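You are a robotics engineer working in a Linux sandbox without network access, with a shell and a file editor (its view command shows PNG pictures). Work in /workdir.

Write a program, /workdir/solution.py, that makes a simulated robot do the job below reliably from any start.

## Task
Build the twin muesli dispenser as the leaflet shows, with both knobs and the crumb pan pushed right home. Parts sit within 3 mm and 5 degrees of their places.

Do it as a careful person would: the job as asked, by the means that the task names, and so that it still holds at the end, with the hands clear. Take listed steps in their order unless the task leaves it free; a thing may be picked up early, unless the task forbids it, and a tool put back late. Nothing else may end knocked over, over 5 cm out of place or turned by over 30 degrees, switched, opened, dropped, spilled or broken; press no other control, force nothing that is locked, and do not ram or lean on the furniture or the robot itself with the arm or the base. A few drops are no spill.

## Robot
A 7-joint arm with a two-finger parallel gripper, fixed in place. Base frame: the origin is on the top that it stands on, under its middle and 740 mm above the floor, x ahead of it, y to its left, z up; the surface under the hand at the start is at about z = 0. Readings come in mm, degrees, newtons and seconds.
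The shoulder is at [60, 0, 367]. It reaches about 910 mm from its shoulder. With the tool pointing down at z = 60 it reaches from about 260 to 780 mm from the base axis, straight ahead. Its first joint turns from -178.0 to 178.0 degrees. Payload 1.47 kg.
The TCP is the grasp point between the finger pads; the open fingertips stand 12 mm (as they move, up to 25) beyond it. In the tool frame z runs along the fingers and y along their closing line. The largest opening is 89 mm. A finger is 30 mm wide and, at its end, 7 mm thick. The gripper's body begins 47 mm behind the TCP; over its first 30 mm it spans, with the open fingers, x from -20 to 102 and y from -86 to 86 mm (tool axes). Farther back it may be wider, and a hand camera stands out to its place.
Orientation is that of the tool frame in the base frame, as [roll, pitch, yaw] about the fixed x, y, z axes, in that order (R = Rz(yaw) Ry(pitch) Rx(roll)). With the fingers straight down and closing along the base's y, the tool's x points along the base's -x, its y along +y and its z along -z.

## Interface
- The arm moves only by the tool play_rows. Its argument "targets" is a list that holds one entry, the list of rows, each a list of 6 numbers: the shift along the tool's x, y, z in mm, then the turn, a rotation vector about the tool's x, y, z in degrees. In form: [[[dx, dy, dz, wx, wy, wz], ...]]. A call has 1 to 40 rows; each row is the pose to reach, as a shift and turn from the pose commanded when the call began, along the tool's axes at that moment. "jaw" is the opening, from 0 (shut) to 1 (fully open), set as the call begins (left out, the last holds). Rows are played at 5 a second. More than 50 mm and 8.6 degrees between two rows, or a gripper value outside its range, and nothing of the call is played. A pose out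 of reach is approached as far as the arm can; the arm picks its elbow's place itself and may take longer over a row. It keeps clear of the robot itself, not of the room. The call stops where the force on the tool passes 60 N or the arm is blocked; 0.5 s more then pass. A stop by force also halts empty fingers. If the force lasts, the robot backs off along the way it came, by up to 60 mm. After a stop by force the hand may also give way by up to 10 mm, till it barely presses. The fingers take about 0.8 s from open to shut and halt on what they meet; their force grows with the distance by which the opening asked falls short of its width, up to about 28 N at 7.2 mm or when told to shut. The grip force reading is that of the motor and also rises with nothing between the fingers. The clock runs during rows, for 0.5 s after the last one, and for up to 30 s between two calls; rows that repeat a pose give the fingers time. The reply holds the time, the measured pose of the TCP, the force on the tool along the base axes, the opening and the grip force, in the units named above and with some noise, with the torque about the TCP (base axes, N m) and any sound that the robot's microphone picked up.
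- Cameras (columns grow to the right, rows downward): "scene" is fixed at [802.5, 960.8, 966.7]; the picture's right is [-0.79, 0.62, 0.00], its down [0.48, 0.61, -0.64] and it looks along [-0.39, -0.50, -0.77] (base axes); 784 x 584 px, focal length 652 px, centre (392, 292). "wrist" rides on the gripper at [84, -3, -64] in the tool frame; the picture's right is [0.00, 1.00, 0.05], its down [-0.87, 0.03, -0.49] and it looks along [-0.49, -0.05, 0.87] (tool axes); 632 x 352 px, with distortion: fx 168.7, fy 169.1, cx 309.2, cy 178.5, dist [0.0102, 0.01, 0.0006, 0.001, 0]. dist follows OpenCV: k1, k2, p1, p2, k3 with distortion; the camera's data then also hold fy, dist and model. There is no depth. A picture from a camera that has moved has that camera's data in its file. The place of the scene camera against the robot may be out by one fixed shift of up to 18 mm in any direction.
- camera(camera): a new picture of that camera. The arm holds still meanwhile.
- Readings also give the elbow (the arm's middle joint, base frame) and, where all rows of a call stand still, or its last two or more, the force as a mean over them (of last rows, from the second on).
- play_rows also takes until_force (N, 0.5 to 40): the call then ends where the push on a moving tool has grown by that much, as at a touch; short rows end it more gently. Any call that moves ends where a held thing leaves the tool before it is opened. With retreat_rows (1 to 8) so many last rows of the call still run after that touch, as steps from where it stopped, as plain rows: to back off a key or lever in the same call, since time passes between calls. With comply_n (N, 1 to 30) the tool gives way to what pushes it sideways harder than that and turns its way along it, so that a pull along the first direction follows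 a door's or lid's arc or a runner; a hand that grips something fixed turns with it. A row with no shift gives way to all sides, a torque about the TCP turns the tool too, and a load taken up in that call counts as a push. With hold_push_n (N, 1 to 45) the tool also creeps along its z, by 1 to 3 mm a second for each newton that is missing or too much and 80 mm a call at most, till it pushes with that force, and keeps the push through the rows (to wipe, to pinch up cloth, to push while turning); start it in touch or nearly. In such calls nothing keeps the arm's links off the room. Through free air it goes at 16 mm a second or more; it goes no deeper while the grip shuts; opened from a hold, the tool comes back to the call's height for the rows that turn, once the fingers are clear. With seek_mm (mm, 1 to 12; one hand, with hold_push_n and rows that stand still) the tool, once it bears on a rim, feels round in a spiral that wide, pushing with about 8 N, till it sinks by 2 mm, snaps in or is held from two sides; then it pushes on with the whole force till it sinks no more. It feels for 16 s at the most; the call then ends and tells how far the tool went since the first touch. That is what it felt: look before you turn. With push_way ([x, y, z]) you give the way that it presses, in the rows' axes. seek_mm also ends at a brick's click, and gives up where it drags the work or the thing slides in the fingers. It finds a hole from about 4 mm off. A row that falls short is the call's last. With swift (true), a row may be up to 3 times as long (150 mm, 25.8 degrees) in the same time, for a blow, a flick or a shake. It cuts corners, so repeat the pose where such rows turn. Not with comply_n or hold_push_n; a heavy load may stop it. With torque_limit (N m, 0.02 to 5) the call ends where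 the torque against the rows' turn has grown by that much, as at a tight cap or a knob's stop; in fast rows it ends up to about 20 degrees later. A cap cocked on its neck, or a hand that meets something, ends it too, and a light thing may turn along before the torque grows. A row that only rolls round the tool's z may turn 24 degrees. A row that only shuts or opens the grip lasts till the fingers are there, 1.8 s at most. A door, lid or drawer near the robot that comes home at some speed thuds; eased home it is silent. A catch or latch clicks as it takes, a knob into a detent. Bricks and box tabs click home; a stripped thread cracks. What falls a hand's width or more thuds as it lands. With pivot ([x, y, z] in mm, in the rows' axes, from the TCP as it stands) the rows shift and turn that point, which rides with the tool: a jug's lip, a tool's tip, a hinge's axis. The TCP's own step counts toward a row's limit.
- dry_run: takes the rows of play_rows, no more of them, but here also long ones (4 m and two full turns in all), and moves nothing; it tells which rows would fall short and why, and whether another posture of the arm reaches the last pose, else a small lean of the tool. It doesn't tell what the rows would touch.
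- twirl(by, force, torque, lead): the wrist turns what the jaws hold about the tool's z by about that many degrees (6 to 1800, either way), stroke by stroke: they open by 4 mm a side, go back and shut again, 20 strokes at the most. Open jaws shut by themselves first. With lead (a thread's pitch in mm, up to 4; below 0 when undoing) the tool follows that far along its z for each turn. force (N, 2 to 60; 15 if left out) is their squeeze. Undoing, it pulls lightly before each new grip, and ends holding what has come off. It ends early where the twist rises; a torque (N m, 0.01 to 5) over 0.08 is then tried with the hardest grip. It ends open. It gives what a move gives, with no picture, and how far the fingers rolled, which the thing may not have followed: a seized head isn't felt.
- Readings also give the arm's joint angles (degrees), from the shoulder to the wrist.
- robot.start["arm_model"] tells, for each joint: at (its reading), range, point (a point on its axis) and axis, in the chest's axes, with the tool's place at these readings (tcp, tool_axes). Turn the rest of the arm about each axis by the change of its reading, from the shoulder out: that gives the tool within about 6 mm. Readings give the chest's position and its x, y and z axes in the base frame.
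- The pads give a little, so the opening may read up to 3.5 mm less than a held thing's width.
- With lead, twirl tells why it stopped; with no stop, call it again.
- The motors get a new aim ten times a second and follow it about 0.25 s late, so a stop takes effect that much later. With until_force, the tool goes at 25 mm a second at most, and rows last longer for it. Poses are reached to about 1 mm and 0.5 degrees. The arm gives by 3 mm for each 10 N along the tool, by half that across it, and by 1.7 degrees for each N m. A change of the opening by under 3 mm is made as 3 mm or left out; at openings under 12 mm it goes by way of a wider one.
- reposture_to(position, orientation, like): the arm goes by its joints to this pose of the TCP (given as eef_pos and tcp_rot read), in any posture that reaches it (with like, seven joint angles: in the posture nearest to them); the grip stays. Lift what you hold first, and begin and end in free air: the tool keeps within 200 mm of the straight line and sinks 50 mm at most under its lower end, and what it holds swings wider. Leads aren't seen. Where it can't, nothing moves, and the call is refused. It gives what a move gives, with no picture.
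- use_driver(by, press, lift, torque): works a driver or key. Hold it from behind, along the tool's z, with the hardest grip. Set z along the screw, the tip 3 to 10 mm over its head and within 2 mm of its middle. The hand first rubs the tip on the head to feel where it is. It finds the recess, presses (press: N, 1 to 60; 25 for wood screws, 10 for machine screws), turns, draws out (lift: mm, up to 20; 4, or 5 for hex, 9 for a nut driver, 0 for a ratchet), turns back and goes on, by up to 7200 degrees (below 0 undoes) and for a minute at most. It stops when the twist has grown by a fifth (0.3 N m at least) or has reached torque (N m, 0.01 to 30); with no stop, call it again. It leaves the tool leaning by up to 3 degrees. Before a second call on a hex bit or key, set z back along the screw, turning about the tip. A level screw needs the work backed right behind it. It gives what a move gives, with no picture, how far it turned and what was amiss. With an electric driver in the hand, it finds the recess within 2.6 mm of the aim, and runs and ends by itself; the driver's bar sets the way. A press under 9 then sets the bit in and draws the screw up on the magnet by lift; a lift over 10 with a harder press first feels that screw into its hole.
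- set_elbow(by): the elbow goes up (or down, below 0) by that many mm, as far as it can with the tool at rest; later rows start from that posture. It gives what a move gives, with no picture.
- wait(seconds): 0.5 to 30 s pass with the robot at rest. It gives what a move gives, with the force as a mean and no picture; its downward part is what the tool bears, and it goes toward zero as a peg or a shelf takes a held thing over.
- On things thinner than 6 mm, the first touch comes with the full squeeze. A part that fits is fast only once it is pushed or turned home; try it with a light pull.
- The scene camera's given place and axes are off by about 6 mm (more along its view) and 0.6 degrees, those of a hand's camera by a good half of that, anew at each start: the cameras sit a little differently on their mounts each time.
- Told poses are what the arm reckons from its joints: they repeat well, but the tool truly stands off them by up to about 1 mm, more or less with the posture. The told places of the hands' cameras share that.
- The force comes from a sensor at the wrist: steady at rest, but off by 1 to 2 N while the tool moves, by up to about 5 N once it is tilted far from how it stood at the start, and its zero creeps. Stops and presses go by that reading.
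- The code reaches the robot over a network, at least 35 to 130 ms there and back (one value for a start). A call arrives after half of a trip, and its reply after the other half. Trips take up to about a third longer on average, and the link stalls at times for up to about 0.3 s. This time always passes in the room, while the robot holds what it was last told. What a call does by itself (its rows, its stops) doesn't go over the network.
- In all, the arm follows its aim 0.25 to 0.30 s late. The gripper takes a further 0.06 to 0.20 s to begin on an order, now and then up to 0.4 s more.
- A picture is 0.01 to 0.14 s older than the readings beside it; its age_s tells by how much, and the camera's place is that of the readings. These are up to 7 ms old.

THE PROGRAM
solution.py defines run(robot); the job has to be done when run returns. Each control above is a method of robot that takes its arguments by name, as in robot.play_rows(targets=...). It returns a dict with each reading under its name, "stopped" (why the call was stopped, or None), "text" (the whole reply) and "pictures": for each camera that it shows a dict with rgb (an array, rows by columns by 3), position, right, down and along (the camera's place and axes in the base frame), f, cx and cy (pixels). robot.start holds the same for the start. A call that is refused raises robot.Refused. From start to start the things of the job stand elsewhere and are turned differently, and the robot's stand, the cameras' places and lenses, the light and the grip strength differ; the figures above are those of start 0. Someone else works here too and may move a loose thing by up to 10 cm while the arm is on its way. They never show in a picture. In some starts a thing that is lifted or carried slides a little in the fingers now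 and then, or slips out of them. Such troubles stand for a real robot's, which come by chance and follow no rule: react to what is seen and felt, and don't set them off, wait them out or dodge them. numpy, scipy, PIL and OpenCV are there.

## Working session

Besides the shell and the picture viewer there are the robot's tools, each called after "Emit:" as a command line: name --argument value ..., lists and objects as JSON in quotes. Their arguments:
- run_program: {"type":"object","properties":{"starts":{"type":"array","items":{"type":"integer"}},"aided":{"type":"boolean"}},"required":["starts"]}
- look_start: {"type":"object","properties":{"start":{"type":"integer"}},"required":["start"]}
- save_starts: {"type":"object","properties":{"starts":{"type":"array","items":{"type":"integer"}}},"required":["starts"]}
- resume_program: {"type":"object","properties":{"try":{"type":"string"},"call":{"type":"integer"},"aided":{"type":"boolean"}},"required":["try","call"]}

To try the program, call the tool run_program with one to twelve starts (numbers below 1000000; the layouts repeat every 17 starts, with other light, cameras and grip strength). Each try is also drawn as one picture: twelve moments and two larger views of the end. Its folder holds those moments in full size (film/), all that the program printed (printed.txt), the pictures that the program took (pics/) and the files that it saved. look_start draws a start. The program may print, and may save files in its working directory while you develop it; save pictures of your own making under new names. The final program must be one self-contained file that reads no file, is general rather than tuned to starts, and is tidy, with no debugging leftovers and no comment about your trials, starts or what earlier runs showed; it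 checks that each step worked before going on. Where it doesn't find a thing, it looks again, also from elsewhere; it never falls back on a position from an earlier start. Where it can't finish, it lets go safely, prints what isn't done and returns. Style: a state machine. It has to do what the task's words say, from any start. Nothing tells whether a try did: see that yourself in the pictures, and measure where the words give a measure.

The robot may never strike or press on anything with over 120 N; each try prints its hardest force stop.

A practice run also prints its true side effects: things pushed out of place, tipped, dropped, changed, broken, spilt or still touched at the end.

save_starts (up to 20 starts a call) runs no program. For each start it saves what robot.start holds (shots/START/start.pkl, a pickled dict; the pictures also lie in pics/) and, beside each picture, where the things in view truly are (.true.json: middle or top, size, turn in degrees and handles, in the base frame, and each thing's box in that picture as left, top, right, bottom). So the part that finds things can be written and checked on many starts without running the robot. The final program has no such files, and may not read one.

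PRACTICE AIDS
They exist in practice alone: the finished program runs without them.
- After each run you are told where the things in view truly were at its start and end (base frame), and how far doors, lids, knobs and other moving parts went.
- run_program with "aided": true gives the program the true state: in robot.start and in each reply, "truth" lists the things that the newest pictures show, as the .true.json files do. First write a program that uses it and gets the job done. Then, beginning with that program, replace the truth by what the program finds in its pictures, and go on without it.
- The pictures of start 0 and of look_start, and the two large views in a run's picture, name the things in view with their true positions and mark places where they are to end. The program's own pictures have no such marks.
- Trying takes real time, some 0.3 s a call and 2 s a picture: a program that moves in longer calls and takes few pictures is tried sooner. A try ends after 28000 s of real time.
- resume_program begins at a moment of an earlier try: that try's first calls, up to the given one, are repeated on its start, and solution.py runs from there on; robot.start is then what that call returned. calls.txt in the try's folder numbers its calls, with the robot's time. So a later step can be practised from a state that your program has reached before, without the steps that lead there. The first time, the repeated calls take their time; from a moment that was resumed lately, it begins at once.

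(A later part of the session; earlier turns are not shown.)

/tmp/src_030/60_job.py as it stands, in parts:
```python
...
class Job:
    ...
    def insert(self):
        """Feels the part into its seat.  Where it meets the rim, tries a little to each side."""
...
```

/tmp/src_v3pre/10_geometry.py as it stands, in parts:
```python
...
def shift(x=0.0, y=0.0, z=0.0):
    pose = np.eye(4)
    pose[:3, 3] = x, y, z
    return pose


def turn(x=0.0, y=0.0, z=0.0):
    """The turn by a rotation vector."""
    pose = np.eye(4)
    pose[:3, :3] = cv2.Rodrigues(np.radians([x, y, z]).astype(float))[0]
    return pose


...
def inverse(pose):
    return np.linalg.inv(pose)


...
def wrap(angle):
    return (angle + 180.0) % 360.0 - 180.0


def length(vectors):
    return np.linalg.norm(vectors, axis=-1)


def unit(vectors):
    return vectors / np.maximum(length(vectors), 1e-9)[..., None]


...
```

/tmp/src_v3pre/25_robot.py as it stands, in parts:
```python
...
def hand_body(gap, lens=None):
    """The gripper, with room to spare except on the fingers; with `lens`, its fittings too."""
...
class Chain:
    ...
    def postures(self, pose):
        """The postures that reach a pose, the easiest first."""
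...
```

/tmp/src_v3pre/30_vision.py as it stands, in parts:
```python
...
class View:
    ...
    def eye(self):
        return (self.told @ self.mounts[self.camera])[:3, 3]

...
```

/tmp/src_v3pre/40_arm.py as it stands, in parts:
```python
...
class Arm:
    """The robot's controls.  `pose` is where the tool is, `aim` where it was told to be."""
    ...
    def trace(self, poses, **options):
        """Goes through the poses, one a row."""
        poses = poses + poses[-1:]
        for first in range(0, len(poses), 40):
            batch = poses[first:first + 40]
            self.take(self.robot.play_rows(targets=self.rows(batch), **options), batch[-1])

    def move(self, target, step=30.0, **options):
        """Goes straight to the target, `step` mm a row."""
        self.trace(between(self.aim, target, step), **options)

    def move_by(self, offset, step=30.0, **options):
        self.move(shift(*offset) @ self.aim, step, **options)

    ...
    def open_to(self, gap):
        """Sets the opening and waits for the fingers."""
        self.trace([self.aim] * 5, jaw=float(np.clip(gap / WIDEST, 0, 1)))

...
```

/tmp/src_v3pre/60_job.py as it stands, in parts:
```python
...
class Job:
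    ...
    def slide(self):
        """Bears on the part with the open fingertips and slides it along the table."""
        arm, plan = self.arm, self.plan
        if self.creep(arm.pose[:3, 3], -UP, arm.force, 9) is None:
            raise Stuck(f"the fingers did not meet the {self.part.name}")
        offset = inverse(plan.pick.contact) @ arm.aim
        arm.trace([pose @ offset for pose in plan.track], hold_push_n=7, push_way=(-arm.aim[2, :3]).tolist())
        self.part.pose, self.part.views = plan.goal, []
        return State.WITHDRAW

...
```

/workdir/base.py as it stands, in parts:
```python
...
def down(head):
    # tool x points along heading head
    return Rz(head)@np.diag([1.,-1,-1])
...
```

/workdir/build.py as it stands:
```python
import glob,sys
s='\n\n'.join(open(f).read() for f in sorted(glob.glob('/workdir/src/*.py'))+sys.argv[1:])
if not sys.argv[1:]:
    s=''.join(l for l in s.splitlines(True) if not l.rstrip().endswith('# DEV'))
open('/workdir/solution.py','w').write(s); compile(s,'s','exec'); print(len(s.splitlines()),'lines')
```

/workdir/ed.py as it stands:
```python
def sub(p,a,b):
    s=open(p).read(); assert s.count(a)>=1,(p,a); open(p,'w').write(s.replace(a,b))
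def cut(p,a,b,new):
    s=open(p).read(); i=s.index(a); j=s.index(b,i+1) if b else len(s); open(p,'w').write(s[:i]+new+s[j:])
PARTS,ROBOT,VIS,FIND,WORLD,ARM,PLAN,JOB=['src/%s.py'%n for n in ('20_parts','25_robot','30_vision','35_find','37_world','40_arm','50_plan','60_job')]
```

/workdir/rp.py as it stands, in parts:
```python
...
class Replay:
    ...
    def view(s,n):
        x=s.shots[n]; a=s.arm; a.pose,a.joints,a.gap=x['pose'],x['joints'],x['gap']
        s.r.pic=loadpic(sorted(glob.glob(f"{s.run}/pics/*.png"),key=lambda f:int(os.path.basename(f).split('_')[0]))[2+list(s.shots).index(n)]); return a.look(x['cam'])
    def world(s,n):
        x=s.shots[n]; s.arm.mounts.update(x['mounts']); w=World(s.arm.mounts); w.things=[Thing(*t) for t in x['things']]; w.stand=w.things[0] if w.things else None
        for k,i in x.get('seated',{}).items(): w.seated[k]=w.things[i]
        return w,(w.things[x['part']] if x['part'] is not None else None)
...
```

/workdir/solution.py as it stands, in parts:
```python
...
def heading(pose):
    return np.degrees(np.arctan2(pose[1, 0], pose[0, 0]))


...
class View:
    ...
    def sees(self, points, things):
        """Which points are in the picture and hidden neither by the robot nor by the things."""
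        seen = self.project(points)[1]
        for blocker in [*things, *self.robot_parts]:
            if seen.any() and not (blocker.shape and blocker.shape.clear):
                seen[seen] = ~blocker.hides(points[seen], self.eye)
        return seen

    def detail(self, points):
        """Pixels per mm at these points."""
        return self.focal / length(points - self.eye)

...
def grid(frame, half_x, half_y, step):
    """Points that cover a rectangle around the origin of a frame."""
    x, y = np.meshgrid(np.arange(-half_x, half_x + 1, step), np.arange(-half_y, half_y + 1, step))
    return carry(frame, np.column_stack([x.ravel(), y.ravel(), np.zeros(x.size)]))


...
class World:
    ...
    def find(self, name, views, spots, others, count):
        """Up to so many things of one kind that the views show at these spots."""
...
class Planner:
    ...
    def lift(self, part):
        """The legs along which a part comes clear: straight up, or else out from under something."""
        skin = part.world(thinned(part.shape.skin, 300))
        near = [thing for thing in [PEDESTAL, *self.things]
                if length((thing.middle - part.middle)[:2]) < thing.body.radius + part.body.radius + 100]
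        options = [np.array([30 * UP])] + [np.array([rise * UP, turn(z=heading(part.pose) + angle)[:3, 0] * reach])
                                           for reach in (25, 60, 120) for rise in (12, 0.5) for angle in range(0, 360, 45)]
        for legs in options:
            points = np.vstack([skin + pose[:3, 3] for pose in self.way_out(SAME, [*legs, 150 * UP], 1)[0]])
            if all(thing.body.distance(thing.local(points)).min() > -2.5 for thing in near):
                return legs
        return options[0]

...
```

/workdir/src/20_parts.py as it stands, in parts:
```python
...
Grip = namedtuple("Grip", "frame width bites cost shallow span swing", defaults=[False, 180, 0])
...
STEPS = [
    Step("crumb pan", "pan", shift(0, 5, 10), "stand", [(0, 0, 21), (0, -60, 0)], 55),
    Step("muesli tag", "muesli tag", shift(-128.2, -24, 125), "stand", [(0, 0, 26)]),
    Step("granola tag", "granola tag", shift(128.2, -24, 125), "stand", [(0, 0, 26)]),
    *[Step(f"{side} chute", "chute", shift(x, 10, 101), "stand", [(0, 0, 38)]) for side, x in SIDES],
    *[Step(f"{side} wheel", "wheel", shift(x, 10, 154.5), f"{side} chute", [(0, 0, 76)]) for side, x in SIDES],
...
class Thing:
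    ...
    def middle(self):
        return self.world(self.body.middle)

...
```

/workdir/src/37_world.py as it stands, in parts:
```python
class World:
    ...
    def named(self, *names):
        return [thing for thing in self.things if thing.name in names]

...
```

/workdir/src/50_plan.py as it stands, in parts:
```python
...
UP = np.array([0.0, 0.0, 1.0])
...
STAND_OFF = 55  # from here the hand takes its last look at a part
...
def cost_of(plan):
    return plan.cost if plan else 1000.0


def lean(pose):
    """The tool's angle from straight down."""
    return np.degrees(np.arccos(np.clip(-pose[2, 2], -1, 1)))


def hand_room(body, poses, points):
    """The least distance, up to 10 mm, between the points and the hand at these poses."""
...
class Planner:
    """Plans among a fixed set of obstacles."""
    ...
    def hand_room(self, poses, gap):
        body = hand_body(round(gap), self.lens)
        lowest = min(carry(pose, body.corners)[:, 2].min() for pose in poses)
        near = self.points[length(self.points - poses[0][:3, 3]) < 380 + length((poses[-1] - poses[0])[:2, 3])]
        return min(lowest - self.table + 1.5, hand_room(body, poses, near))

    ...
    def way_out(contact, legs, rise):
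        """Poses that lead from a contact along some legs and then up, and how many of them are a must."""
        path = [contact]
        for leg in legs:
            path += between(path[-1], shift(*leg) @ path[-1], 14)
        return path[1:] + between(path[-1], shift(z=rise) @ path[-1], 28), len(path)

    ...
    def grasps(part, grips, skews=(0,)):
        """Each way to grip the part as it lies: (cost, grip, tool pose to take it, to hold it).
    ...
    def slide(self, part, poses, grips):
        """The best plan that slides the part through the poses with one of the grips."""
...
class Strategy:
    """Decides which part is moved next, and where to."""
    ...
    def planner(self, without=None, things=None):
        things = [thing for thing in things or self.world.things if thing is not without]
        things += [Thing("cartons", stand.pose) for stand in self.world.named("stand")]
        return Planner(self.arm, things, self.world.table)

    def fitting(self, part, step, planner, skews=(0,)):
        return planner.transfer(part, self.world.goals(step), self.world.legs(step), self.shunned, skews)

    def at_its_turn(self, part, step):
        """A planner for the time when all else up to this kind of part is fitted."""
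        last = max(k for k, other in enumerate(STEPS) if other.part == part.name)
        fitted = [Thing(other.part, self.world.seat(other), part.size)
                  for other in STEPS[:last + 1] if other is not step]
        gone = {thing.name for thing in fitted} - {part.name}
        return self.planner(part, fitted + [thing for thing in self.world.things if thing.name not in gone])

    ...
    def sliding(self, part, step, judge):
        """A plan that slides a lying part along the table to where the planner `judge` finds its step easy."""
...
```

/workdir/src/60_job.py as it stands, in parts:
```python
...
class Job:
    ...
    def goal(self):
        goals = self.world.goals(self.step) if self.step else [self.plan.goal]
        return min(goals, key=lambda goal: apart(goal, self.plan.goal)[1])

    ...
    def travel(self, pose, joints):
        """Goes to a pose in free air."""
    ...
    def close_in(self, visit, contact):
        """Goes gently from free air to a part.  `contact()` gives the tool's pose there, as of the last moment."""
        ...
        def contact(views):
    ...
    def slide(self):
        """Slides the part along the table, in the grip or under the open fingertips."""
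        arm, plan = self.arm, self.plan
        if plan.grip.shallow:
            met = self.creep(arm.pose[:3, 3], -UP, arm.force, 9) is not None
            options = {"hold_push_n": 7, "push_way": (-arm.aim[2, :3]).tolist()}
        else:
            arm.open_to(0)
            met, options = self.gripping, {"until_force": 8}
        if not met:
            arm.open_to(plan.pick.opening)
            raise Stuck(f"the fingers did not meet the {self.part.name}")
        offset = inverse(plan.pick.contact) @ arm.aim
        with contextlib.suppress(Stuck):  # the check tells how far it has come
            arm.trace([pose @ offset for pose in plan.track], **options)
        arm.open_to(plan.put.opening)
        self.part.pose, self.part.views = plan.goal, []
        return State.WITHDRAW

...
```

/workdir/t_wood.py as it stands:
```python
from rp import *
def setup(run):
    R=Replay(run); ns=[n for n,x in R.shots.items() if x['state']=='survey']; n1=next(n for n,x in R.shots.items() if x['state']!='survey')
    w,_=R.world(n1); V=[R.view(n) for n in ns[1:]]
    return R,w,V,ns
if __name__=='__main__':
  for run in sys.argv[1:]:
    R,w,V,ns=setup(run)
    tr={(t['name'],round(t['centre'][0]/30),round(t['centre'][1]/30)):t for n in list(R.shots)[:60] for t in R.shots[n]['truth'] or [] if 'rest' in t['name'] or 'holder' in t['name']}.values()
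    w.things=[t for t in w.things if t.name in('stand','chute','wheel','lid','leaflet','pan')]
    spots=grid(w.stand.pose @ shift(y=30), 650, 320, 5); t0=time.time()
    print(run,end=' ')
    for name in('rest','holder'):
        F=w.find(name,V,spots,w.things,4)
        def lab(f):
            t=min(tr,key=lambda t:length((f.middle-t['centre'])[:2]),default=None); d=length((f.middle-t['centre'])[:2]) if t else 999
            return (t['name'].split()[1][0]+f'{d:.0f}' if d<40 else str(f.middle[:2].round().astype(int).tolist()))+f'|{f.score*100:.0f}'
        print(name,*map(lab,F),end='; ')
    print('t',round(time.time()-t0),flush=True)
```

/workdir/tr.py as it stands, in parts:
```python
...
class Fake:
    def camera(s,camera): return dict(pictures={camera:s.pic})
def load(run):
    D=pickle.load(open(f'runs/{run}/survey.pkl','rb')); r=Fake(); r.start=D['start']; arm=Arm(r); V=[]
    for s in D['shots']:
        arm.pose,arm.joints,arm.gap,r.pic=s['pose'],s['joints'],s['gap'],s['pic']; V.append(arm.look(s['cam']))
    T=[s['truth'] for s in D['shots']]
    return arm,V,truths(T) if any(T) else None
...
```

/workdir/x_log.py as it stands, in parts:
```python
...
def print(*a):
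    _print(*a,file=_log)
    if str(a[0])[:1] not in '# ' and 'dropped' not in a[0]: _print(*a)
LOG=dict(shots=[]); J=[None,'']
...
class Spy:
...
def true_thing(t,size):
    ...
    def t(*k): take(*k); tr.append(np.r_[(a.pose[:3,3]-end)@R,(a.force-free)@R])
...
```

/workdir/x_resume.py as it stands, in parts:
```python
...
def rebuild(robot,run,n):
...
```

View /workdir/v/c.png

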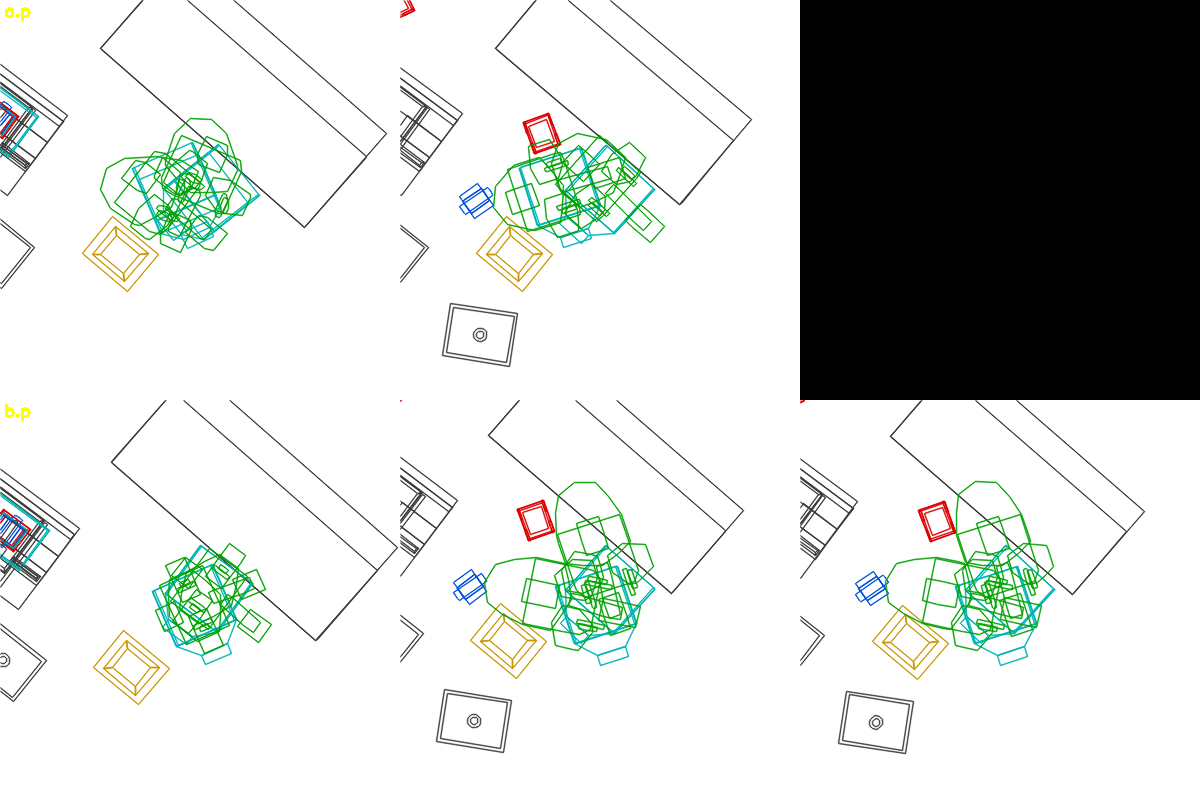

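```bash
cd /workdir && export OMP_NUM_THREADS=1 OPENBLAS_NUM_THREADS=1; cat > t.py <<'E'
from rp import *
for run in ('051_start144','042_start110'):
    R=Replay(run)
    n=min(k for k,x in R.shots.items() if x['state']=='approach' and x['things'][x['part']][0]=='hopper')
    w,p=R.world(n); w.footprints=[t.world(t.body.corners) for t in w.things]
    s=Strategy(R.arm,w); now=s.planner(p); skin=p.world(p.shape.skin)
    step=[x for x in STEPS if x.part=='hopper'][0]
    plan=s.sliding(p,step,s.at_its_turn(p,step)); poses=[p.pose]+[t@inverse(plan.take) for t in plan.track]
    for cost,grip,take,_ in now.grasps(p,p.shape.drags):
        c=p.pose@take; op=grip.width+20; down=now.way_out(c,[STAND_OFF*UP],100); e=plan.goal@take
        print(round(lean(c)),c[:3,2].round(2),c[:3,0].round(2),'part',round(hand_room(hand_body(round(op),now.lens),[c],skin),1),round(hand_room(hand_body(round(op),now.lens),down[0],skin),1),'post',len(now.chain.postures(c)),len(now.chain.postures(e)),'r',round(length(c[:2,3]-(60,0))),round(length(e[:2,3]-(60,0))),'room',round(now.hand_room([q@take for q in poses],op),1))
E
python3 t.py
```

```text
0 [ 0.  0. -1.] [-0.74  0.67  0.  ] part 7.5 7.5 post 0 0 r 759 780 room 7.2
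0 [ 0.  0. -1.] [-0.74  0.67  0.  ] part 7.5 7.5 post 0 0 r 759 780 room 10.0
0 [ 0.  0. -1.] [ 0.74 -0.67 -0.  ] part 7.5 7.5 post 0 0 r 759 780 room 7.2
0 [ 0.  0. -1.] [ 0.74 -0.67 -0.  ] part 7.5 7.5 post 0 0 r 759 780 room 10.0
15 [-0.19  0.17 -0.97] [-0.72  0.65  0.26] part 6.1 6.2 post 0 0 r 760 781 room 6.3
15 [-0.19  0.17 -0.97] [-0.72  0.65  0.26] part 7.8 7.3 post 0 0 r 760 783 room 10.0
15 [-0.19  0.17 -0.97] [ 0.72 -0.65 -0.26] part 6.1 6.2 post 0 0 r 760 781 room 6.3
15 [-0.19  0.17 -0.97] [ 0.72 -0.65 -0.26] part 7.8 7.3 post 0 0 r 760 783 room 10.0
30 [-0.37  0.33 -0.87] [-0.64  0.58  0.5 ] part 5.7 5.8 post 0 0 r 760 783 room 6.3
30 [-0.37  0.33 -0.87] [-0.64  0.58  0.5 ] part 7.8 8.0 post 0 0 r 761 786 room 7.6
30 [-0.37  0.33 -0.87] [ 0.64 -0.58 -0.5 ] part 5.7 5.8 post 0 0 r 760 783 room 6.3
30 [-0.37  0.33 -0.87] [ 0.64 -0.58 -0.5 ] part 7.8 8.0 post 0 0 r 761 786 room 7.6
45 [-0.52  0.47 -0.71] [-0.52  0.47  0.71] part 5.7 6.2 post 0 0 r 760 784 room 6.3
45 [-0.52  0.47 -0.71] [-0.52  0.47  0.71] part 8.2 9.2 post 0 0 r 761 788 room 6.3
45 [-0.52  0.47 -0.71] [ 0.52 -0.47 -0.71] part 5.7 6.2 post 0 0 r 760 784 room -3.0
45 [-0.52  0.47 -0.71] [ 0.52 -0.47 -0.71] part 8.2 9.2 post 0 0 r 761 788 room 0.6
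60 [-0.64  0.58 -0.5 ] [-0.37  0.33  0.87] part 6.5 6.4 post 0 0 r 760 785 room 6.1
60 [-0.64  0.58 -0.5 ] [-0.37  0.33  0.87] part 9.9 9.3 post 0 0 r 761 790 room 6.6
60 [-0.64  0.58 -0.5 ] [ 0.37 -0.33 -0.87] part 6.5 6.4 post 0 0 r 760 785 room -29.2
60 [-0.64  0.58 -0.5 ] [ 0.37 -0.33 -0.87] part 9.9 9.3 post 0 0 r 761 790 room -26.3
0 [ 0.  0. -1.] [-0.75  0.66  0.  ] part 7.5 7.5 post 0 0 r 781 861 room 10.0
0 [ 0.  0. -1.] [-0.75  0.66  0.  ] part 7.5 7.5 post 0 0 r 781 861 room 10.0
0 [ 0.  0. -1.] [ 0.75 -0.66 -0.  ] part 7.5 7.5 post 0 0 r 781 861 room 10.0
0 [ 0.  0. -1.] [ 0.75 -0.66 -0.  ] part 7.5 7.5 post 0 0 r 781 861 room 10.0
15 [-0.19  0.17 -0.97] [-0.72  0.64  0.26] part 6.1 6.2 post 0 0 r 781 863 room 10.0
15 [-0.19  0.17 -0.97] [-0.72  0.64  0.26] part 7.8 7.2 post 0 0 r 782 864 room 10.0
15 [-0.19  0.17 -0.97] [ 0.72 -0.64 -0.26] part 6.1 6.2 post 0 0 r 781 863 room 10.0
15 [-0.19  0.17 -0.97] [ 0.72 -0.64 -0.26] part 7.8 7.2 post 0 0 r 782 864 room 10.0
30 [-0.37  0.33 -0.87] [-0.65  0.58  0.5 ] part 5.8 5.8 post 0 0 r 782 864 room 10.0
30 [-0.37  0.33 -0.87] [-0.65  0.58  0.5 ] part 7.9 8.0 post 0 0 r 782 867 room 10.0
30 [-0.37  0.33 -0.87] [ 0.65 -0.58 -0.5 ] part 5.8 5.8 post 0 0 r 782 864 room 10.0
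30 [-0.37  0.33 -0.87] [ 0.65 -0.58 -0.5 ] part 7.9 8.0 post 0 0 r 782 867 room 10.0
45 [-0.53  0.47 -0.71] [-0.53  0.47  0.71] part 5.8 6.3 post 0 0 r 782 865 room 10.0
45 [-0.53  0.47 -0.71] [-0.53  0.47  0.71] part 8.1 9.2 post 0 0 r 783 869 room 10.0
45 [-0.53  0.47 -0.71] [ 0.53 -0.47 -0.71] part 5.8 6.3 post 0 0 r 782 865 room -2.0
45 [-0.53  0.47 -0.71] [ 0.53 -0.47 -0.71] part 8.1 9.2 post 0 0 r 783 869 room -2.0
60 [-0.65  0.58 -0.5 ] [-0.37  0.33  0.87] part 6.5 6.4 post 0 0 r 782 866 room 10.0
60 [-0.65  0.58 -0.5 ] [-0.37  0.33  0.87] part 9.9 9.4 post 0 0 r 784 871 room 10.0
60 [-0.65  0.58 -0.5 ] [ 0.37 -0.33 -0.87] part 6.5 6.4 post 0 0 r 782 866 room -27.8
60 [-0.65  0.58 -0.5 ] [ 0.37 -0.33 -0.87] part 9.9 9.4 post 0 0 r 784 871 room -24.8
```

```bash
cd /workdir && cp /tmp/src_v3pre/20_parts.py /tmp/src_v3pre/50_plan.py /tmp/src_v3pre/60_job.py src/ && cat > /tmp/e.py <<'E'
import sys; sys.path.insert(0,'/workdir')
from ed import *
sub(JOB,'''        arm.trace([pose @ offset for pose in plan.track], hold_push_n=7, push_way=(-arm.aim[2, :3]).tolist())
''','''        with contextlib.suppress(Stuck):  # the check tells how far it has come
            arm.trace([pose @ offset for pose in plan.track], hold_push_n=7, push_way=(-arm.aim[2, :3]).tolist())
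''')
E
python3 /tmp/e.py; cat x_resume.py x_t.py; sed -n '905,925p' runs/056_start161/calls.txt | cut -c1-200
```

```text
# ---- DEV: rebuild the Job from a log, and go on in a given state
def rebuild(robot,run,n):
    L=pickle.load(open(f'/workdir/runs/{run}/log.pkl','rb')); x=[s for s in L['shots'] if s['n']<=n][-1]
    now=robot.start; spy=Spy(robot); spy.start=L['start']; spy.n=n; j=Job(spy); J[0]=j; j.arm.take({**now,'stopped':None},pose_of(now))
    j.arm.mounts.update(x['mounts']); w=j.world; w.things=[Thing(*t) for t in x['things']]; w.stand=w.things[0]; w.scene_known=True
    w.seated={k:w.things[i] for k,i in x['seated'].items()}; j.hold=x['hold']; j.part=w.things[x['part']] if x['part'] is not None else None
    j.step=next((s for s in STEPS if s.label==x['step']),None)
    w.footprints=[Thing(*t).world(SHAPES[t[0]].body.corners) for t in next(s for s in L['shots'] if s['state']=='approach')['things']]
    if j.hold is not None:
        g=j.part.shape.grips[0]._replace(width=j.arm.gap+1); goal=min(w.goals(j.step),key=lambda g:apart(g,j.arm.pose@inverse(j.hold))[1])
        put=j.strategy.planner(j.part).visit(j.part.at(goal),j.hold,g.width,w.legs(j.step)); j.plan=Plan(0,j.part,goal,g,j.hold,j.hold,put,put)
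    return j
def go(j,state,until):
    while state is not State.DONE and not until(j,state):
        try: state=getattr(j,state.name.lower())()
        except Stuck as e: print(f'{state.name}: {e}'); j.troubles[len(j.world.seated)]+=1; state=State.RECOVER
# ---- DEV: begin anew with the pan already seated
_choose=Job.choose
def choose(s):
    r=_choose(s)
    return State.DONE if s.step and s.step.part.endswith('tag') else r
Job.choose=choose
def run(robot):
    spy=Spy(robot); now=robot.start; spy.start=pickle.load(open('/workdir/shots/136/start.pkl','rb'))
    j=Job(spy); J[0]=j; j.arm.take({**now,'stopped':None},pose_of(now)); j.step=STEPS[0]
    _find=World.find
    World.find=lambda s,name,*a: [] if name=='pan' else _find(s,name,*a)
    try: j.run()
    finally: LOG['start']=spy.start; pickle.dump(LOG,open('log.pkl','wb'))
905 1650.1 s camera
906 1670.1 s play_rows
907 1670.1 s camera
908 1670.3 s camera
909 1686.7 s play_rows
910 1689.5 s play_rows
911 1689.6 s camera
912 1689.8 s camera
913 1705.7 s play_rows
914 1706.7 s play_rows
915 1707.7 s play_rows
916 1708.8 s play_rows
917 1709.8 s play_rows
918 1713.6 s play_rows
919 1715.6 s play_rows
920 1715.6 s camera
921 1717.1 s play_rows
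922 1717.1 s camera
923 1717.2 s camera
924 1738.8 s play_rows
925 1770.8 s reposture_to
```

```bash
cd /workdir && cat > x_press.py <<'E'
# ---- DEV: press experiments
def run(robot):
    j=rebuild(robot,'056_start161',RUNSHOT); w=j.world; arm=j.arm; j.hold=None; w.seated={}
    part=max(w.named('hopper'),key=lambda t:t.middle[1]); j.part=part; j.step=None; J[1]='x'
    def truth():
        T=[t for c in ('scene','wrist') for t in robot.camera(camera=c)['truth'] if t['name']=='hopper' and t['centre'][1]>0]
        t=T[0]; x=true_thing(t,part.size)
        a=np.radians(t['yaw']-90); ax=np.array([np.cos(a),np.sin(a),0]); e=np.radians(90-t['tilt']); z=ax*np.cos(e)+UP*np.sin(e); y=UP*np.cos(e)-ax*np.sin(e)
        P=np.eye(4); P[:3,:3]=np.column_stack([np.cross(y,z),y,z]); part.pose=shift(*t['centre'])@P@shift(*-part.body.middle*part.size); return t
    _grasps=Planner.grasps; _trace=Arm.trace; OPT={}
    Planner.grasps=staticmethod(lambda p,g,s=(0,): [x for x in _grasps(p,g,s) if abs(lean(p.pose@x[2])-OPT['lean'])<8])
    def trace(s,poses,**o):
        if 'hold_push_n' in o: o['hold_push_n']=OPT['push']; poses=[s.aim]*OPT.get('wait',0)+poses
        return _trace(s,poses,**o)
    Arm.trace=trace
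    arm.move_by(60*UP)
    def trial(lean_,push,gap,zc,xc,move,ang,wait=0):
        OPT.update(lean=lean_,push=push,wait=wait); t0=truth(); p0=part.pose
        part.shape.presses=[Grip(shift(xc,42.5,zc)@turn(x=90)@turn(z=a),gap,(-4,),0,True,45) for a in range(0,180,30)]
        piv=shift(*part.world((0,0,zc)))
        poses=[shift(*np.array(move)*k)@piv@turn(z=ang*k)@inverse(piv)@part.pose for k in np.linspace(0,1,4)]
        plan=j.strategy.planner(part).slide(part,poses)
        if not plan: print('no plan',lean_,push,gap,zc,move,ang); return
        j.plan=plan
        try:
            j.travel(*plan.pick.empty); arm.open_to(plan.pick.opening); j.close_in(plan.pick,lambda: plan.pick.contact); j.slide(); F=arm.force
            arm.move_by(plan.put.back,10); arm.move(plan.put.empty[0])
        except Stuck as e: print('stuck',e); F=arm.force; arm.move_by(80*UP)
        t1=truth()
        print(f'lean {lean_} push {push} gap {gap} zc {zc} wait {wait} asked {move} {ang} got',(part.world((0,0,zc))-piv[:3,3]).round(),wrap(t1['yaw']-t0['yaw']),'tilt',t1['tilt'],'F',F)
    def home(): return tuple(np.r_[(np.array([612,452])-part.world((0,0,99))[:2]).round(),0])
    trial(18,14,60,99,0,(25,-35,0),0,4)
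    truth(); trial(15,14,60,99,0,home(),0,4)
    for o in [(0,7,60,99,0),(0,14,60,99,4),(0,25,60,99,4),(15,7,60,99,4),(15,14,60,99,4),(15,25,60,99,4),(15,3,60,99,4),(15,14,80,99,4),(15,7,80,99,4),(30,14,80,99,4),(0,14,80,99,4),(15,14,80,65,4),(15,14,80,130,4)]:
        t=truth(); ang=30 if wrap(t['yaw']+125)<0 else -30
        trial(*o[:4],0,(0,0,0),ang,o[4])
    LOG['start']=robot.start; pickle.dump(LOG,open('log.pkl','wb'))
E
export OMP_NUM_THREADS=1 OPENBLAS_NUM_THREADS=1; python3 - <<'E'
import pickle
L=pickle.load(open('/workdir/runs/056_start161/log.pkl','rb'))
x=next(s for s in L['shots'] if s['state']=='approach'); print(x['n'],[(t[0],t[1][:2,3].round()) for t in x['things'] if t[0] in('hopper','holder','chute','wheel')])
s=open('/workdir/x_press.py').read().replace('RUNSHOT',str(x['n'])); open('/workdir/x_press.py','w').write(s)
E
python3 build.py x_log.py x_resume.py x_press.py
```

```text
81 [('chute', array([507., 397.])), ('chute', array([295., 153.])), ('wheel', array([618., 289.])), ('wheel', array([260., -75.])), ('holder', array([ 219., -204.])), ('holder', array([706., 352.])), ('hopper', array([ 146., -304.])), ('hopper', array([659., 431.]))]
2672 lines
```

Emit:
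run_program --starts '[161]' --aided true

```text
start 161: the program ran to its end; ended at 362 s after 292 calls; force stops 0; side effects: none; picture: runs/057_start161/film.png
truly, at the start (base frame, mm): crumb pan middle [598.0, -23.0, 10.0], turned 40.0 degrees; muesli tag middle [277.0, -396.0, 20.0], turned 11.0 degrees; chute middle [295.0, 153.0, 38.0], turned -62.0 degrees; paddle wheel middle [259.0, -75.0, 12.0], turned 25.0 degrees; portion knob middle [449.0, -245.0, 14.0], turned 79.0 degrees; hopper middle [144.0, -306.0, 65.0], turned -44.0 degrees; hopper lid middle [694.0, 140.0, 8.0], turned -129.0 degrees; granola tag middle [472.0, -189.0, 20.0], turned 78.0 degrees; chute middle [507.0, 397.0, 38.0], turned -161.0 degrees; paddle wheel middle [618.0, 289.0, 12.0], turned 35.0 degrees; portion knob middle [223.0, -397.0, 14.0], turned 12.0 degrees; hopper middle [618.0, 484.0, 40.0], turned -142.0 degrees; hopper lid middle [839.0, 296.0, 8.0], turned 81.0 degrees; parts rest middle [458.0, -208.0, 3.0], turned 79.0 degrees; hopper holder middle [218.0, -205.0, 3.0], turned 47.0 degrees; dispenser stand middle [449.0, 90.0, 59.0], turned 53.0 degrees
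truly, at the end (base frame, mm): crumb pan middle [598.0, -23.0, 10.0], turned 40.0 degrees; muesli tag middle [277.0, -396.0, 20.0], turned 11.0 degrees; chute middle [295.0, 153.0, 38.0], turned -62.0 degrees; paddle wheel middle [259.0, -75.0, 12.0], turned 25.0 degrees; portion knob middle [449.0, -245.0, 14.0], turned 79.0 degrees; hopper middle [144.0, -306.0, 65.0], turned -44.0 degrees; hopper lid middle [694.0, 140.0, 8.0], turned -129.0 degrees; granola tag middle [472.0, -189.0, 20.0], turned 78.0 degrees; chute middle [507.0, 397.0, 38.0], turned -161.0 degrees; paddle wheel middle [618.0, 289.0, 12.0], turned 35.0 degrees; portion knob middle [223.0, -397.0, 14.0], turned 12.0 degrees; hopper middle [598.0, 440.0, 34.0], turned -134.0 degrees; hopper lid middle [839.0, 296.0, 8.0], turned 81.0 degrees; leaflet middle [430.0, 526.0, 117.0], turned 49.0 degrees; hopper holder middle [707.0, 352.0, 3.0], turned 50.0 degrees; dispenser stand middle [449.0, 90.0, 59.0], turned 53.0 degrees
stuck the arm fell short
lean 18 push 14 gap 60 zc 99 wait 4 asked (25, -35, 0) 0 got [ -6.   1. -13.] 11.0 tilt 90 F [-0.1  0.4  0. ]
stuck the arm fell short
lean 15 push 14 gap 60 zc 99 wait 4 asked (np.float64(14.0), np.float64(-51.0), np.float64(0.0)) 0 got [  1. -28.   0.] 2.0 tilt 90 F [-0.3  0.2 -0.2]
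lean 0 push 7 gap 60 zc 99 wait 0 asked (0, 0, 0) 30 got [0. 0. 0.] 0.0 tilt 90 F [-2.6  0.1  8.4]
stuck stopped in row 3: the held thing left the tool; the commanded pose is now the measured one
lean 0 push 14 gap 60 zc 99 wait 4 asked (0, 0, 0) 30 got [-0. -0.  0.] 1.0 tilt 90 F [0. 0. 0.]
stuck stopped in row 4: the held thing left the tool; the commanded pose is now the measured one
lean 0 push 25 gap 60 zc 99 wait 4 asked (0, 0, 0) 30 got [ 1. -1.  0.] 0.0 tilt 90 F [-0.3  0.  -0.5]
lean 15 push 7 gap 60 zc 99 wait 4 asked (0, 0, 0) 30 got [0. 0. 0.] 0.0 tilt 90 F [-0.6  3.   6.9]
stuck stopped in row 3: the held thing left the tool; the commanded pose is now the measured one
lean 15 push 14 gap 60 zc 99 wait 4 asked (0, 0, 0) 30 got [0. 1. 0.] 0.0 tilt 90 F [-0.1  0.1 -0.1]
stuck stopped in row 4: the held thing left the tool; the commanded pose is now the measured one
lean 15 push 25 gap 60 zc 99 wait 4 asked (0, 0, 0) 30 got [1. 1. 0.] 0.0 tilt 90 F [-0.4 -0.5  0.3]
lean 15 push 3 gap 60 zc 99 wait 4 asked (0, 0, 0) 30 got [ 0. -1.  0.] 0.0 tilt 90 F [0.1 1.8 3.8]
stuck the arm fell short
lean 15 push 14 gap 80 zc 99 wait 4 asked (0, 0, 0) 30 got [0. 1. 0.] 0.0 tilt 90 F [ 0.  -0.2 -0.5]
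lean 15 push 7 gap 80 zc 99 wait 4 asked (0, 0, 0) 30 got [0. 0. 0.] 0.0 tilt 90 F [0.3 1.3 6. ]
stuck stopped in row 3: the held thing left the tool; the commanded pose is now the measured one
lean 30 push 14 gap 80 zc 99 wait 4 asked (0, 0, 0) 30 got [-1. -5.  0.] 4.0 tilt 90 F [-0.5 -0.2 -0.4]
stuck stopped in row 4: the held thing left the tool; the commanded pose is now the measured one
lean 0 push 14 gap 80 zc 99 wait 4 asked (0, 0, 0) -30 got [-2.  1.  0.] -2.0 tilt 90 F [-0.3 -0.4 -0.2]
lean 15 push 14 gap 80 zc 65 wait 4 asked (0, 0, 0) 30 got [ -3. -11.   0.] 3.0 tilt 90 F [ 1.3 -0.5  8.2]
stuck the arm fell short
lean 15 push 14 gap 80 zc 130 wait 4 asked (0, 0, 0) -30 got [-11.   2.   0.] -11.0 tilt 90 F [-0.2 -0.3 -0.4]
```

```bash
cd /workdir && python3 - <<'E'
s=open('x_press.py').read()
s=s[:s.index('    _grasps=Planner.grasps')]+'''    arm.move_by(60*UP)
    def shove(L,zc=10,inward=10):
        t0=truth(); way=unit(np.cross(part.pose[:3,2],UP)); stroke=turn(z=inward)[:3,:3]@way*L
        push=j.strategy.planner(part).push(part.world((0,0,zc))-45*way,stroke)
        if not push: print('no push'); return
        arm.open_to(0); j.travel(*push.empty); arm.move(shift(*push.back)@push.contact,8,until_force=6)
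        print('lean',lean(push.contact),'cost',push.cost,t0['centre'],t0['yaw'],t0['tilt'])
        for k in np.linspace(0,1,6):
            try: arm.move(shift(*stroke*k)@push.contact,8,until_force=6)
            except Stuck as e: print(e)
            t=truth(); print('at',round(k*L),t['centre'],t['yaw'],t['tilt'],'mouth',part.world((0,0,149)).round(),'spout',part.world((0,0,0)).round(),'F',arm.force)
        arm.move_by(push.back,10); arm.move_by(130*UP)
        step=[x for x in STEPS if x.part=='hopper'][0]; print('cost',cost_of(j.strategy.fitting(part,step,j.strategy.at_its_turn(part,step))))
    shove(110); shove(90)
'''
open('x_shove.py','w').write(s)
E
python3 build.py x_log.py x_resume.py x_shove.py
```

```text
2658 lines
```

Emit:
run_program --starts '[161]' --aided true

```text
start 161: the program ran to its end; ended at 55 s after 52 calls; force stops 0; side effects: none; picture: runs/058_start161/film.png
truly, at the start (base frame, mm): crumb pan middle [598.0, -23.0, 10.0], turned 40.0 degrees; muesli tag middle [277.0, -396.0, 20.0], turned 11.0 degrees; chute middle [295.0, 153.0, 38.0], turned -62.0 degrees; paddle wheel middle [259.0, -75.0, 12.0], turned 25.0 degrees; portion knob middle [449.0, -245.0, 14.0], turned 79.0 degrees; hopper middle [144.0, -306.0, 65.0], turned -44.0 degrees; hopper lid middle [694.0, 140.0, 8.0], turned -129.0 degrees; granola tag middle [472.0, -189.0, 20.0], turned 78.0 degrees; chute middle [507.0, 397.0, 38.0], turned -161.0 degrees; paddle wheel middle [618.0, 289.0, 12.0], turned 35.0 degrees; portion knob middle [223.0, -397.0, 14.0], turned 12.0 degrees; hopper middle [618.0, 484.0, 40.0], turned -142.0 degrees; hopper lid middle [839.0, 296.0, 8.0], turned 81.0 degrees; parts rest middle [458.0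, -208.0, 3.0], turned 79.0 degrees; hopper holder middle [218.0, -205.0, 3.0], turned 47.0 degrees; dispenser stand middle [449.0, 90.0, 59.0], turned 53.0 degrees
truly, at the end (base frame, mm): crumb pan middle [598.0, -23.0, 10.0], turned 40.0 degrees; muesli tag middle [277.0, -396.0, 20.0], turned 11.0 degrees; chute middle [295.0, 153.0, 38.0], turned -62.0 degrees; paddle wheel middle [259.0, -75.0, 12.0], turned 25.0 degrees; portion knob middle [449.0, -245.0, 14.0], turned 79.0 degrees; hopper middle [144.0, -306.0, 65.0], turned -44.0 degrees; hopper lid middle [694.0, 140.0, 8.0], turned -129.0 degrees; granola tag middle [472.0, -189.0, 20.0], turned 78.0 degrees; chute middle [507.0, 397.0, 38.0], turned -161.0 degrees; paddle wheel middle [618.0, 289.0, 12.0], turned 35.0 degrees; portion knob middle [223.0, -397.0, 14.0], turned 12.0 degrees; hopper middle [643.0, 598.0, 34.0], turned -91.0 degrees; hopper lid middle [839.0, 296.0, 8.0], turned 81.0 degrees; hopper holder middle [707.0, 352.0, 3.0], turned 50.0 degrees; leaflet middle [402.0, 550.0, 117.0], turned 59.0 degrees
lean 29.999999999999993 cost 39.005795216193626 [618.0, 484.0, 40.0] -142.0 74
at 0 [618.0, 484.0, 40.0] -142.0 74 mouth [575. 539.  60.] spout [661. 429.  20.] F [-0.3  0.  -0.4]
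at 22 [620.0, 491.0, 39.0] -139.0 75 mouth [574. 544.  58.] spout [666. 438.  20.] F [ 0.2 -0.8  0.1]
at 44 [625.0, 507.0, 38.0] -130.0 79 mouth [570. 553.  52.] spout [680. 461.  24.] F [ 0.  -0.6  0.1]
at 66 [630.0, 524.0, 38.0] -128.0 81 mouth [573. 568.  49.] spout [687. 480.  27.] F [-0.1 -0.4  0.2]
at 88 [635.0, 539.0, 37.0] -123.0 82 mouth [574. 578.  47.] spout [696. 500.  27.] F [-0.1 -0.6  0.3]
at 110 [640.0, 552.0, 37.0] -118.0 84 mouth [576. 586.  45.] spout [704. 518.  29.] F [ 0.3 -1.  -0.1]
cost 1000.0
lean 45.00000000000001 cost 51.503189811878954 [640.0, 552.0, 36.0] -118.0 84
at 0 [640.0, 552.0, 36.0] -118.0 84 mouth [576. 586.  44.] spout [704. 518.  28.] F [-0.6  0.  -0.2]
at 18 [640.0, 552.0, 36.0] -118.0 84 mouth [576. 586.  44.] spout [704. 518.  28.] F [-0.4  0.1  0.1]
at 36 [642.0, 563.0, 36.0] -111.0 85 mouth [574. 589.  42.] spout [710. 537.  30.] F [-0.1 -1.5  0.6]
at 54 [642.0, 576.0, 36.0] -105.0 85 mouth [572. 595.  42.] spout [712. 557.  30.] F [ 0.  -0.6  0.2]
at 72 [644.0, 587.0, 36.0] -98.0 86 mouth [572. 597.  41.] spout [716. 577.  31.] F [ 0.2 -1.   0.1]
at 90 [643.0, 598.0, 34.0] -91.0 90 mouth [570. 599.  34.] spout [716. 597.  34.] F [-0.8  0.1  0. ]
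cost 1000.0
```

```bash
cd /workdir && export OMP_NUM_THREADS=1 OPENBLAS_NUM_THREADS=1; cat > t.py <<'E'
from rp import *
for a in sys.argv[1:]:
    run,_,n=a.partition(':')
    R=Replay(run)
    n=min(k for k,x in R.shots.items() if k>=int(n or 0) and x['state']=='approach' and x['things'][x['part']][0]=='hopper')
    w,p=R.world(n); s=Strategy(R.arm,w); step=[x for x in STEPS if x.part=='hopper' and x.label not in w.seated][0]; t0=time.time()
    out=[]
    for sk in ((0,),(-15,15),(-30,30)):
        plan=s.fitting(p,step,s.at_its_turn(p,step),sk)
        out.append(plan and (round(plan.cost),round(plan.grip.width),round(lean(plan.pick.contact)),plan.pick.contact[:3,1].round(1)))
    print(run,n,p.middle.round(),round(np.degrees(np.arctan2(p.pose[1,2],p.pose[0,2]))),out,'t',round(time.time()-t0),flush=True)
E
(timeout 560 python3 t.py 056_start161:904 056_start161:1016 051_start144 > a.txt 2>&1 &  timeout 560 python3 t.py  056_start161:1039 056_start161:1064 042_start110 042_start110:181 > b.txt 2>&1; wait); cat a.txt b.txt
```

```text
056_start161 904 [595. 466.  34.] 144 [None, None, None] t 3
056_start161 1016 [611. 456.  34.] 154 [None, None, None] t 4
051_start144 151 [619. 495.  33.] 138 [None, None, None] t 2
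056_start161 1039 [665. 481.  34.] 172 [None, (107, 3, 47, array([ 0. , -1. , -0.2])), (161, 3, 64, array([ 0.3, -0.9, -0.2]))] t 6
056_start161 1064 [653. 477.  34.] -179 [None, (104, 3, 47, array([ 0.2, -1. , -0.2])), (153, 3, 64, array([ 0.4, -0.9, -0.2]))] t 8
042_start110 159 [640. 503.  33.] 138 [None, None, None] t 2
042_start110 183 [671. 495.  33.] -176 [(82, 3, 45, array([ 0.1, -1. , -0. ])), (98, 3, 47, array([ 0.2, -1. , -0.2])), None] t 7
```

```bash
cd /workdir && cat > /tmp/e.py <<'E'
import sys; sys.path.insert(0,'/workdir')
from ed import *
sub(PARTS,'''    grips += [Grip(shift(z=-2) @ turn(z=angle), width, (17, 11), 20, span=90) for angle, width in ((0, 38.8), (90, 48.8))]
''','''    grips += [Grip(shift(z=-2) @ turn(z=side), width, (17, 11), 20, span=90) for side, width in ((0, 38.8), (90, 48.8))]
''')
E
python3 /tmp/e.py; python3 build.py; awk 'length>120{print FILENAME": "FNR": "length": "$0}' src/*.py; grep -n "DEV\|open(\|pickle\|print(" solution.py; python3 -m pyflakes solution.py 2>&1 | head; cat build.py; cat src/00_head.py; diff -r /tmp/src_v3pre src
```

```text
2497 lines
src/37_world.py: 306: 121:                 showing = [view for view in views if view.sees(points, others).mean() * view.detail(thing.middle) > 0.35]
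src/50_plan.py: 176: 123:                                            for reach in (25, 60, 120) for rise in (12, 0.5) for angle in range(0, 360, 45)]
1970:                print(f"{state.name}: {trouble}")
2434:        print(f"the {self.step.label} does not sit right")
2490:            print("Not fitted:", ", ".join(step.label for step in self.steps_left))
2492:            print("The dispenser is built.")
python3.13: No module named pyflakes
import glob,sys
s='\n\n'.join(open(f).read() for f in sorted(glob.glob('/workdir/src/*.py'))+sys.argv[1:])
if not sys.argv[1:]:
    s=''.join(l for l in s.splitlines(True) if not l.rstrip().endswith('# DEV'))
open('/workdir/solution.py','w').write(s); compile(s,'s','exec'); print(len(s.splitlines()),'lines')
"""Builds the twin muesli dispenser.

The parts are found by fitting edge models to the pictures of both cameras.
Grasps and paths are planned against those models, every part is fed into its
seat by feel, and each step is checked before the next.  The job itself is the
state machine `Job` at the end of this file.

Units: mm, degrees, newtons.  Poses are 4x4 matrices in the base frame.
"""
import contextlib
import copy
import enum
import functools
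import heapq
import itertools
from collections import Counter, defaultdict, namedtuple

import cv2
import numpy as np
from scipy.optimize import linprog
from scipy.spatial import ConvexHull, cKDTree
from scipy.spatial.transform import Rotation
diff -r /tmp/src_v3pre/20_parts.py src/20_parts.py
102c102
<     grips += [Grip(shift(z=-2) @ turn(z=angle), width, (17, 11), 20, span=90) for angle, width in ((0, 38.8), (90, 48.8))]
---
>     grips += [Grip(shift(z=-2) @ turn(z=side), width, (17, 11), 20, span=90) for side, width in ((0, 38.8), (90, 48.8))]
diff -r /tmp/src_v3pre/37_world.py src/37_world.py
9a10
>     REACH = 1000  # mm from the robot's base, beyond which nothing is sought
121c122
<         tops, spots = [], spots[PEDESTAL.body.distance(spots + (0, 0, 85)) > -10]
---
>         tops, spots = [], spots[(PEDESTAL.body.distance(spots + (0, 0, 85)) > -10) & (length(spots) < self.REACH)]
152c153,164
<         return [thing] if thing.foot < bed.foot + 2.5 else []
---
>         return [thing, *self.propped(thing, others)] if thing.foot < bed.foot + 2.5 else []
> 
>     def propped(self, thing, others):
>         """Sightings of a lying hopper with its mouth raised, if there is something beside the mouth to bear it."""
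>         if thing.name != "hopper" or abs(thing.pose[2, 2]) > 0.5:
>             return []
>         mouth = thing.world(thing.shape.skin[thing.shape.skin[:, 2] > 140])
>         if all(other.body.distance(other.local(mouth)).min() > 12 for other in others):
>             return []
>         edge, axis = shift(*thing.world((0, 0, 48.5))[:2], thing.foot), np.cross(thing.pose[:3, 2], (0, 0, 1))
>         poses = [edge @ turn(*axis * angle) @ inverse(edge) @ thing.pose for angle in (6, 13, 20)]
>         return [self.settled(Thing(thing.name, pose, thing.size, askew=True), thing.views, others) for pose in poses]
diff -r /tmp/src_v3pre/60_job.py src/60_job.py
286c286,287
<         arm.trace([pose @ offset for pose in plan.track], hold_push_n=7, push_way=(-arm.aim[2, :3]).tolist())
---
>         with contextlib.suppress(Stuck):  # the check tells how far it has come
>             arm.trace([pose @ offset for pose in plan.track], hold_push_n=7, push_way=(-arm.aim[2, :3]).tolist())
```

```bash
cd /workdir && cat > /tmp/e.py <<'E'
import sys; sys.path.insert(0,'/workdir')
from ed import *
sub(WORLD,'''                showing = [view for view in views if view.sees(points, others).mean() * view.detail(thing.middle) > 0.35]
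''','''                showing = [view for view in views
                           if view.sees(points, others).mean() * view.detail(thing.middle) > 0.35]
''')
sub(PLAN,'''        options = [np.array([30 * UP])] + [np.array([rise * UP, turn(z=heading(part.pose) + angle)[:3, 0] * reach])
                                           for reach in (25, 60, 120) for rise in (12, 0.5) for angle in range(0, 360, 45)]
''','''        options = [np.array([30 * UP])]
        options += [np.array([rise * UP, turn(z=heading(part.pose) + angle)[:3, 0] * reach])
                    for reach in (25, 60, 120) for rise in (12, 0.5) for angle in range(0, 360, 45)]
''')
E
python3 /tmp/e.py; export OMP_NUM_THREADS=1 OPENBLAS_NUM_THREADS=1; cat > t.py <<'E'
from t_wood import *
R,w,V,ns=setup('056_start565'); w.scene_known=True
for d in (set(),{'hopper','knob','lid','muesli tag'}):
    w.dropped=d
    for name in ('hopper','knob','lid','muesli tag'):
        print(name,w.find(name,V,grid(shift(1200,0,w.table),24,24,3),w.things,1))
E
python3 t.py; python3 build.py; cp solution.py solution_v3.py.txt; cp -r src /tmp/src_v3; cat judge.py
```

```text
hopper []
knob []
lid []
muesli tag []
hopper []
knob []
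lid []
muesli tag []
2499 lines
# usage: judge.py < lines "start: stand x y z turn | pan x y z t | m ... "
import sys, numpy as np
NOM={'pan':[(0,5,-41)],'m':[(-128.2,-24,79)],'g':[(128.2,-24,79)],'c':[(-68,10,79.5),(68,10,79.5)],'w':[(-68,10,86),(68,10,86)],
     'k':[(-68,-4.5,86),(68,-4.5,86)],'h':[(-68,10,187),(68,10,187)],'l':[(-68,10,271),(68,10,271)]}
for line in sys.stdin:
    if ':' not in line: continue
    n,rest=line.split(':'); items=[p.split() for p in rest.split('|')]
    S=np.array(items[0][1:],float); P=[(p[0],np.array(p[1:],float)) for p in items[1:]]
    s=np.mean([(v[2]-S[2])/271 for k,v in P if k=='l'])
    best=None
    for a in np.arange(-.5,.51,.1):
        t=np.radians(S[3]+a); R=np.array([[np.cos(t),-np.sin(t),0],[np.sin(t),np.cos(t),0],[0,0,1]])
        D=[(k,min(((v[:3]-S[:3])@R-s*np.array(q) for q in NOM[k]),key=np.linalg.norm),(v[3]-S[3]+90)%180-90) for k,v in P]
        if items[0][0]=='S':
            m=np.mean([d for k,d,_ in D if k in 'cmg'],0)*(1,1,0); D=[(k,d-m,a) for k,d,a in D]
        e=sum(d@d for _,d,_ in D)
        if best is None or e<best[0]: best=e,D
    D=best[1]
    print(n,len(P),'parts, scale %.3f, worst %.1f mm, worst turn %.0f:'%(s,max(np.linalg.norm(d) for _,d,_ in D),max(abs(a) for *_,a in D)),
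          *[f"{k}{d.round(1).tolist()}" for k,d,a in D if np.linalg.norm(d)>1.9])
```

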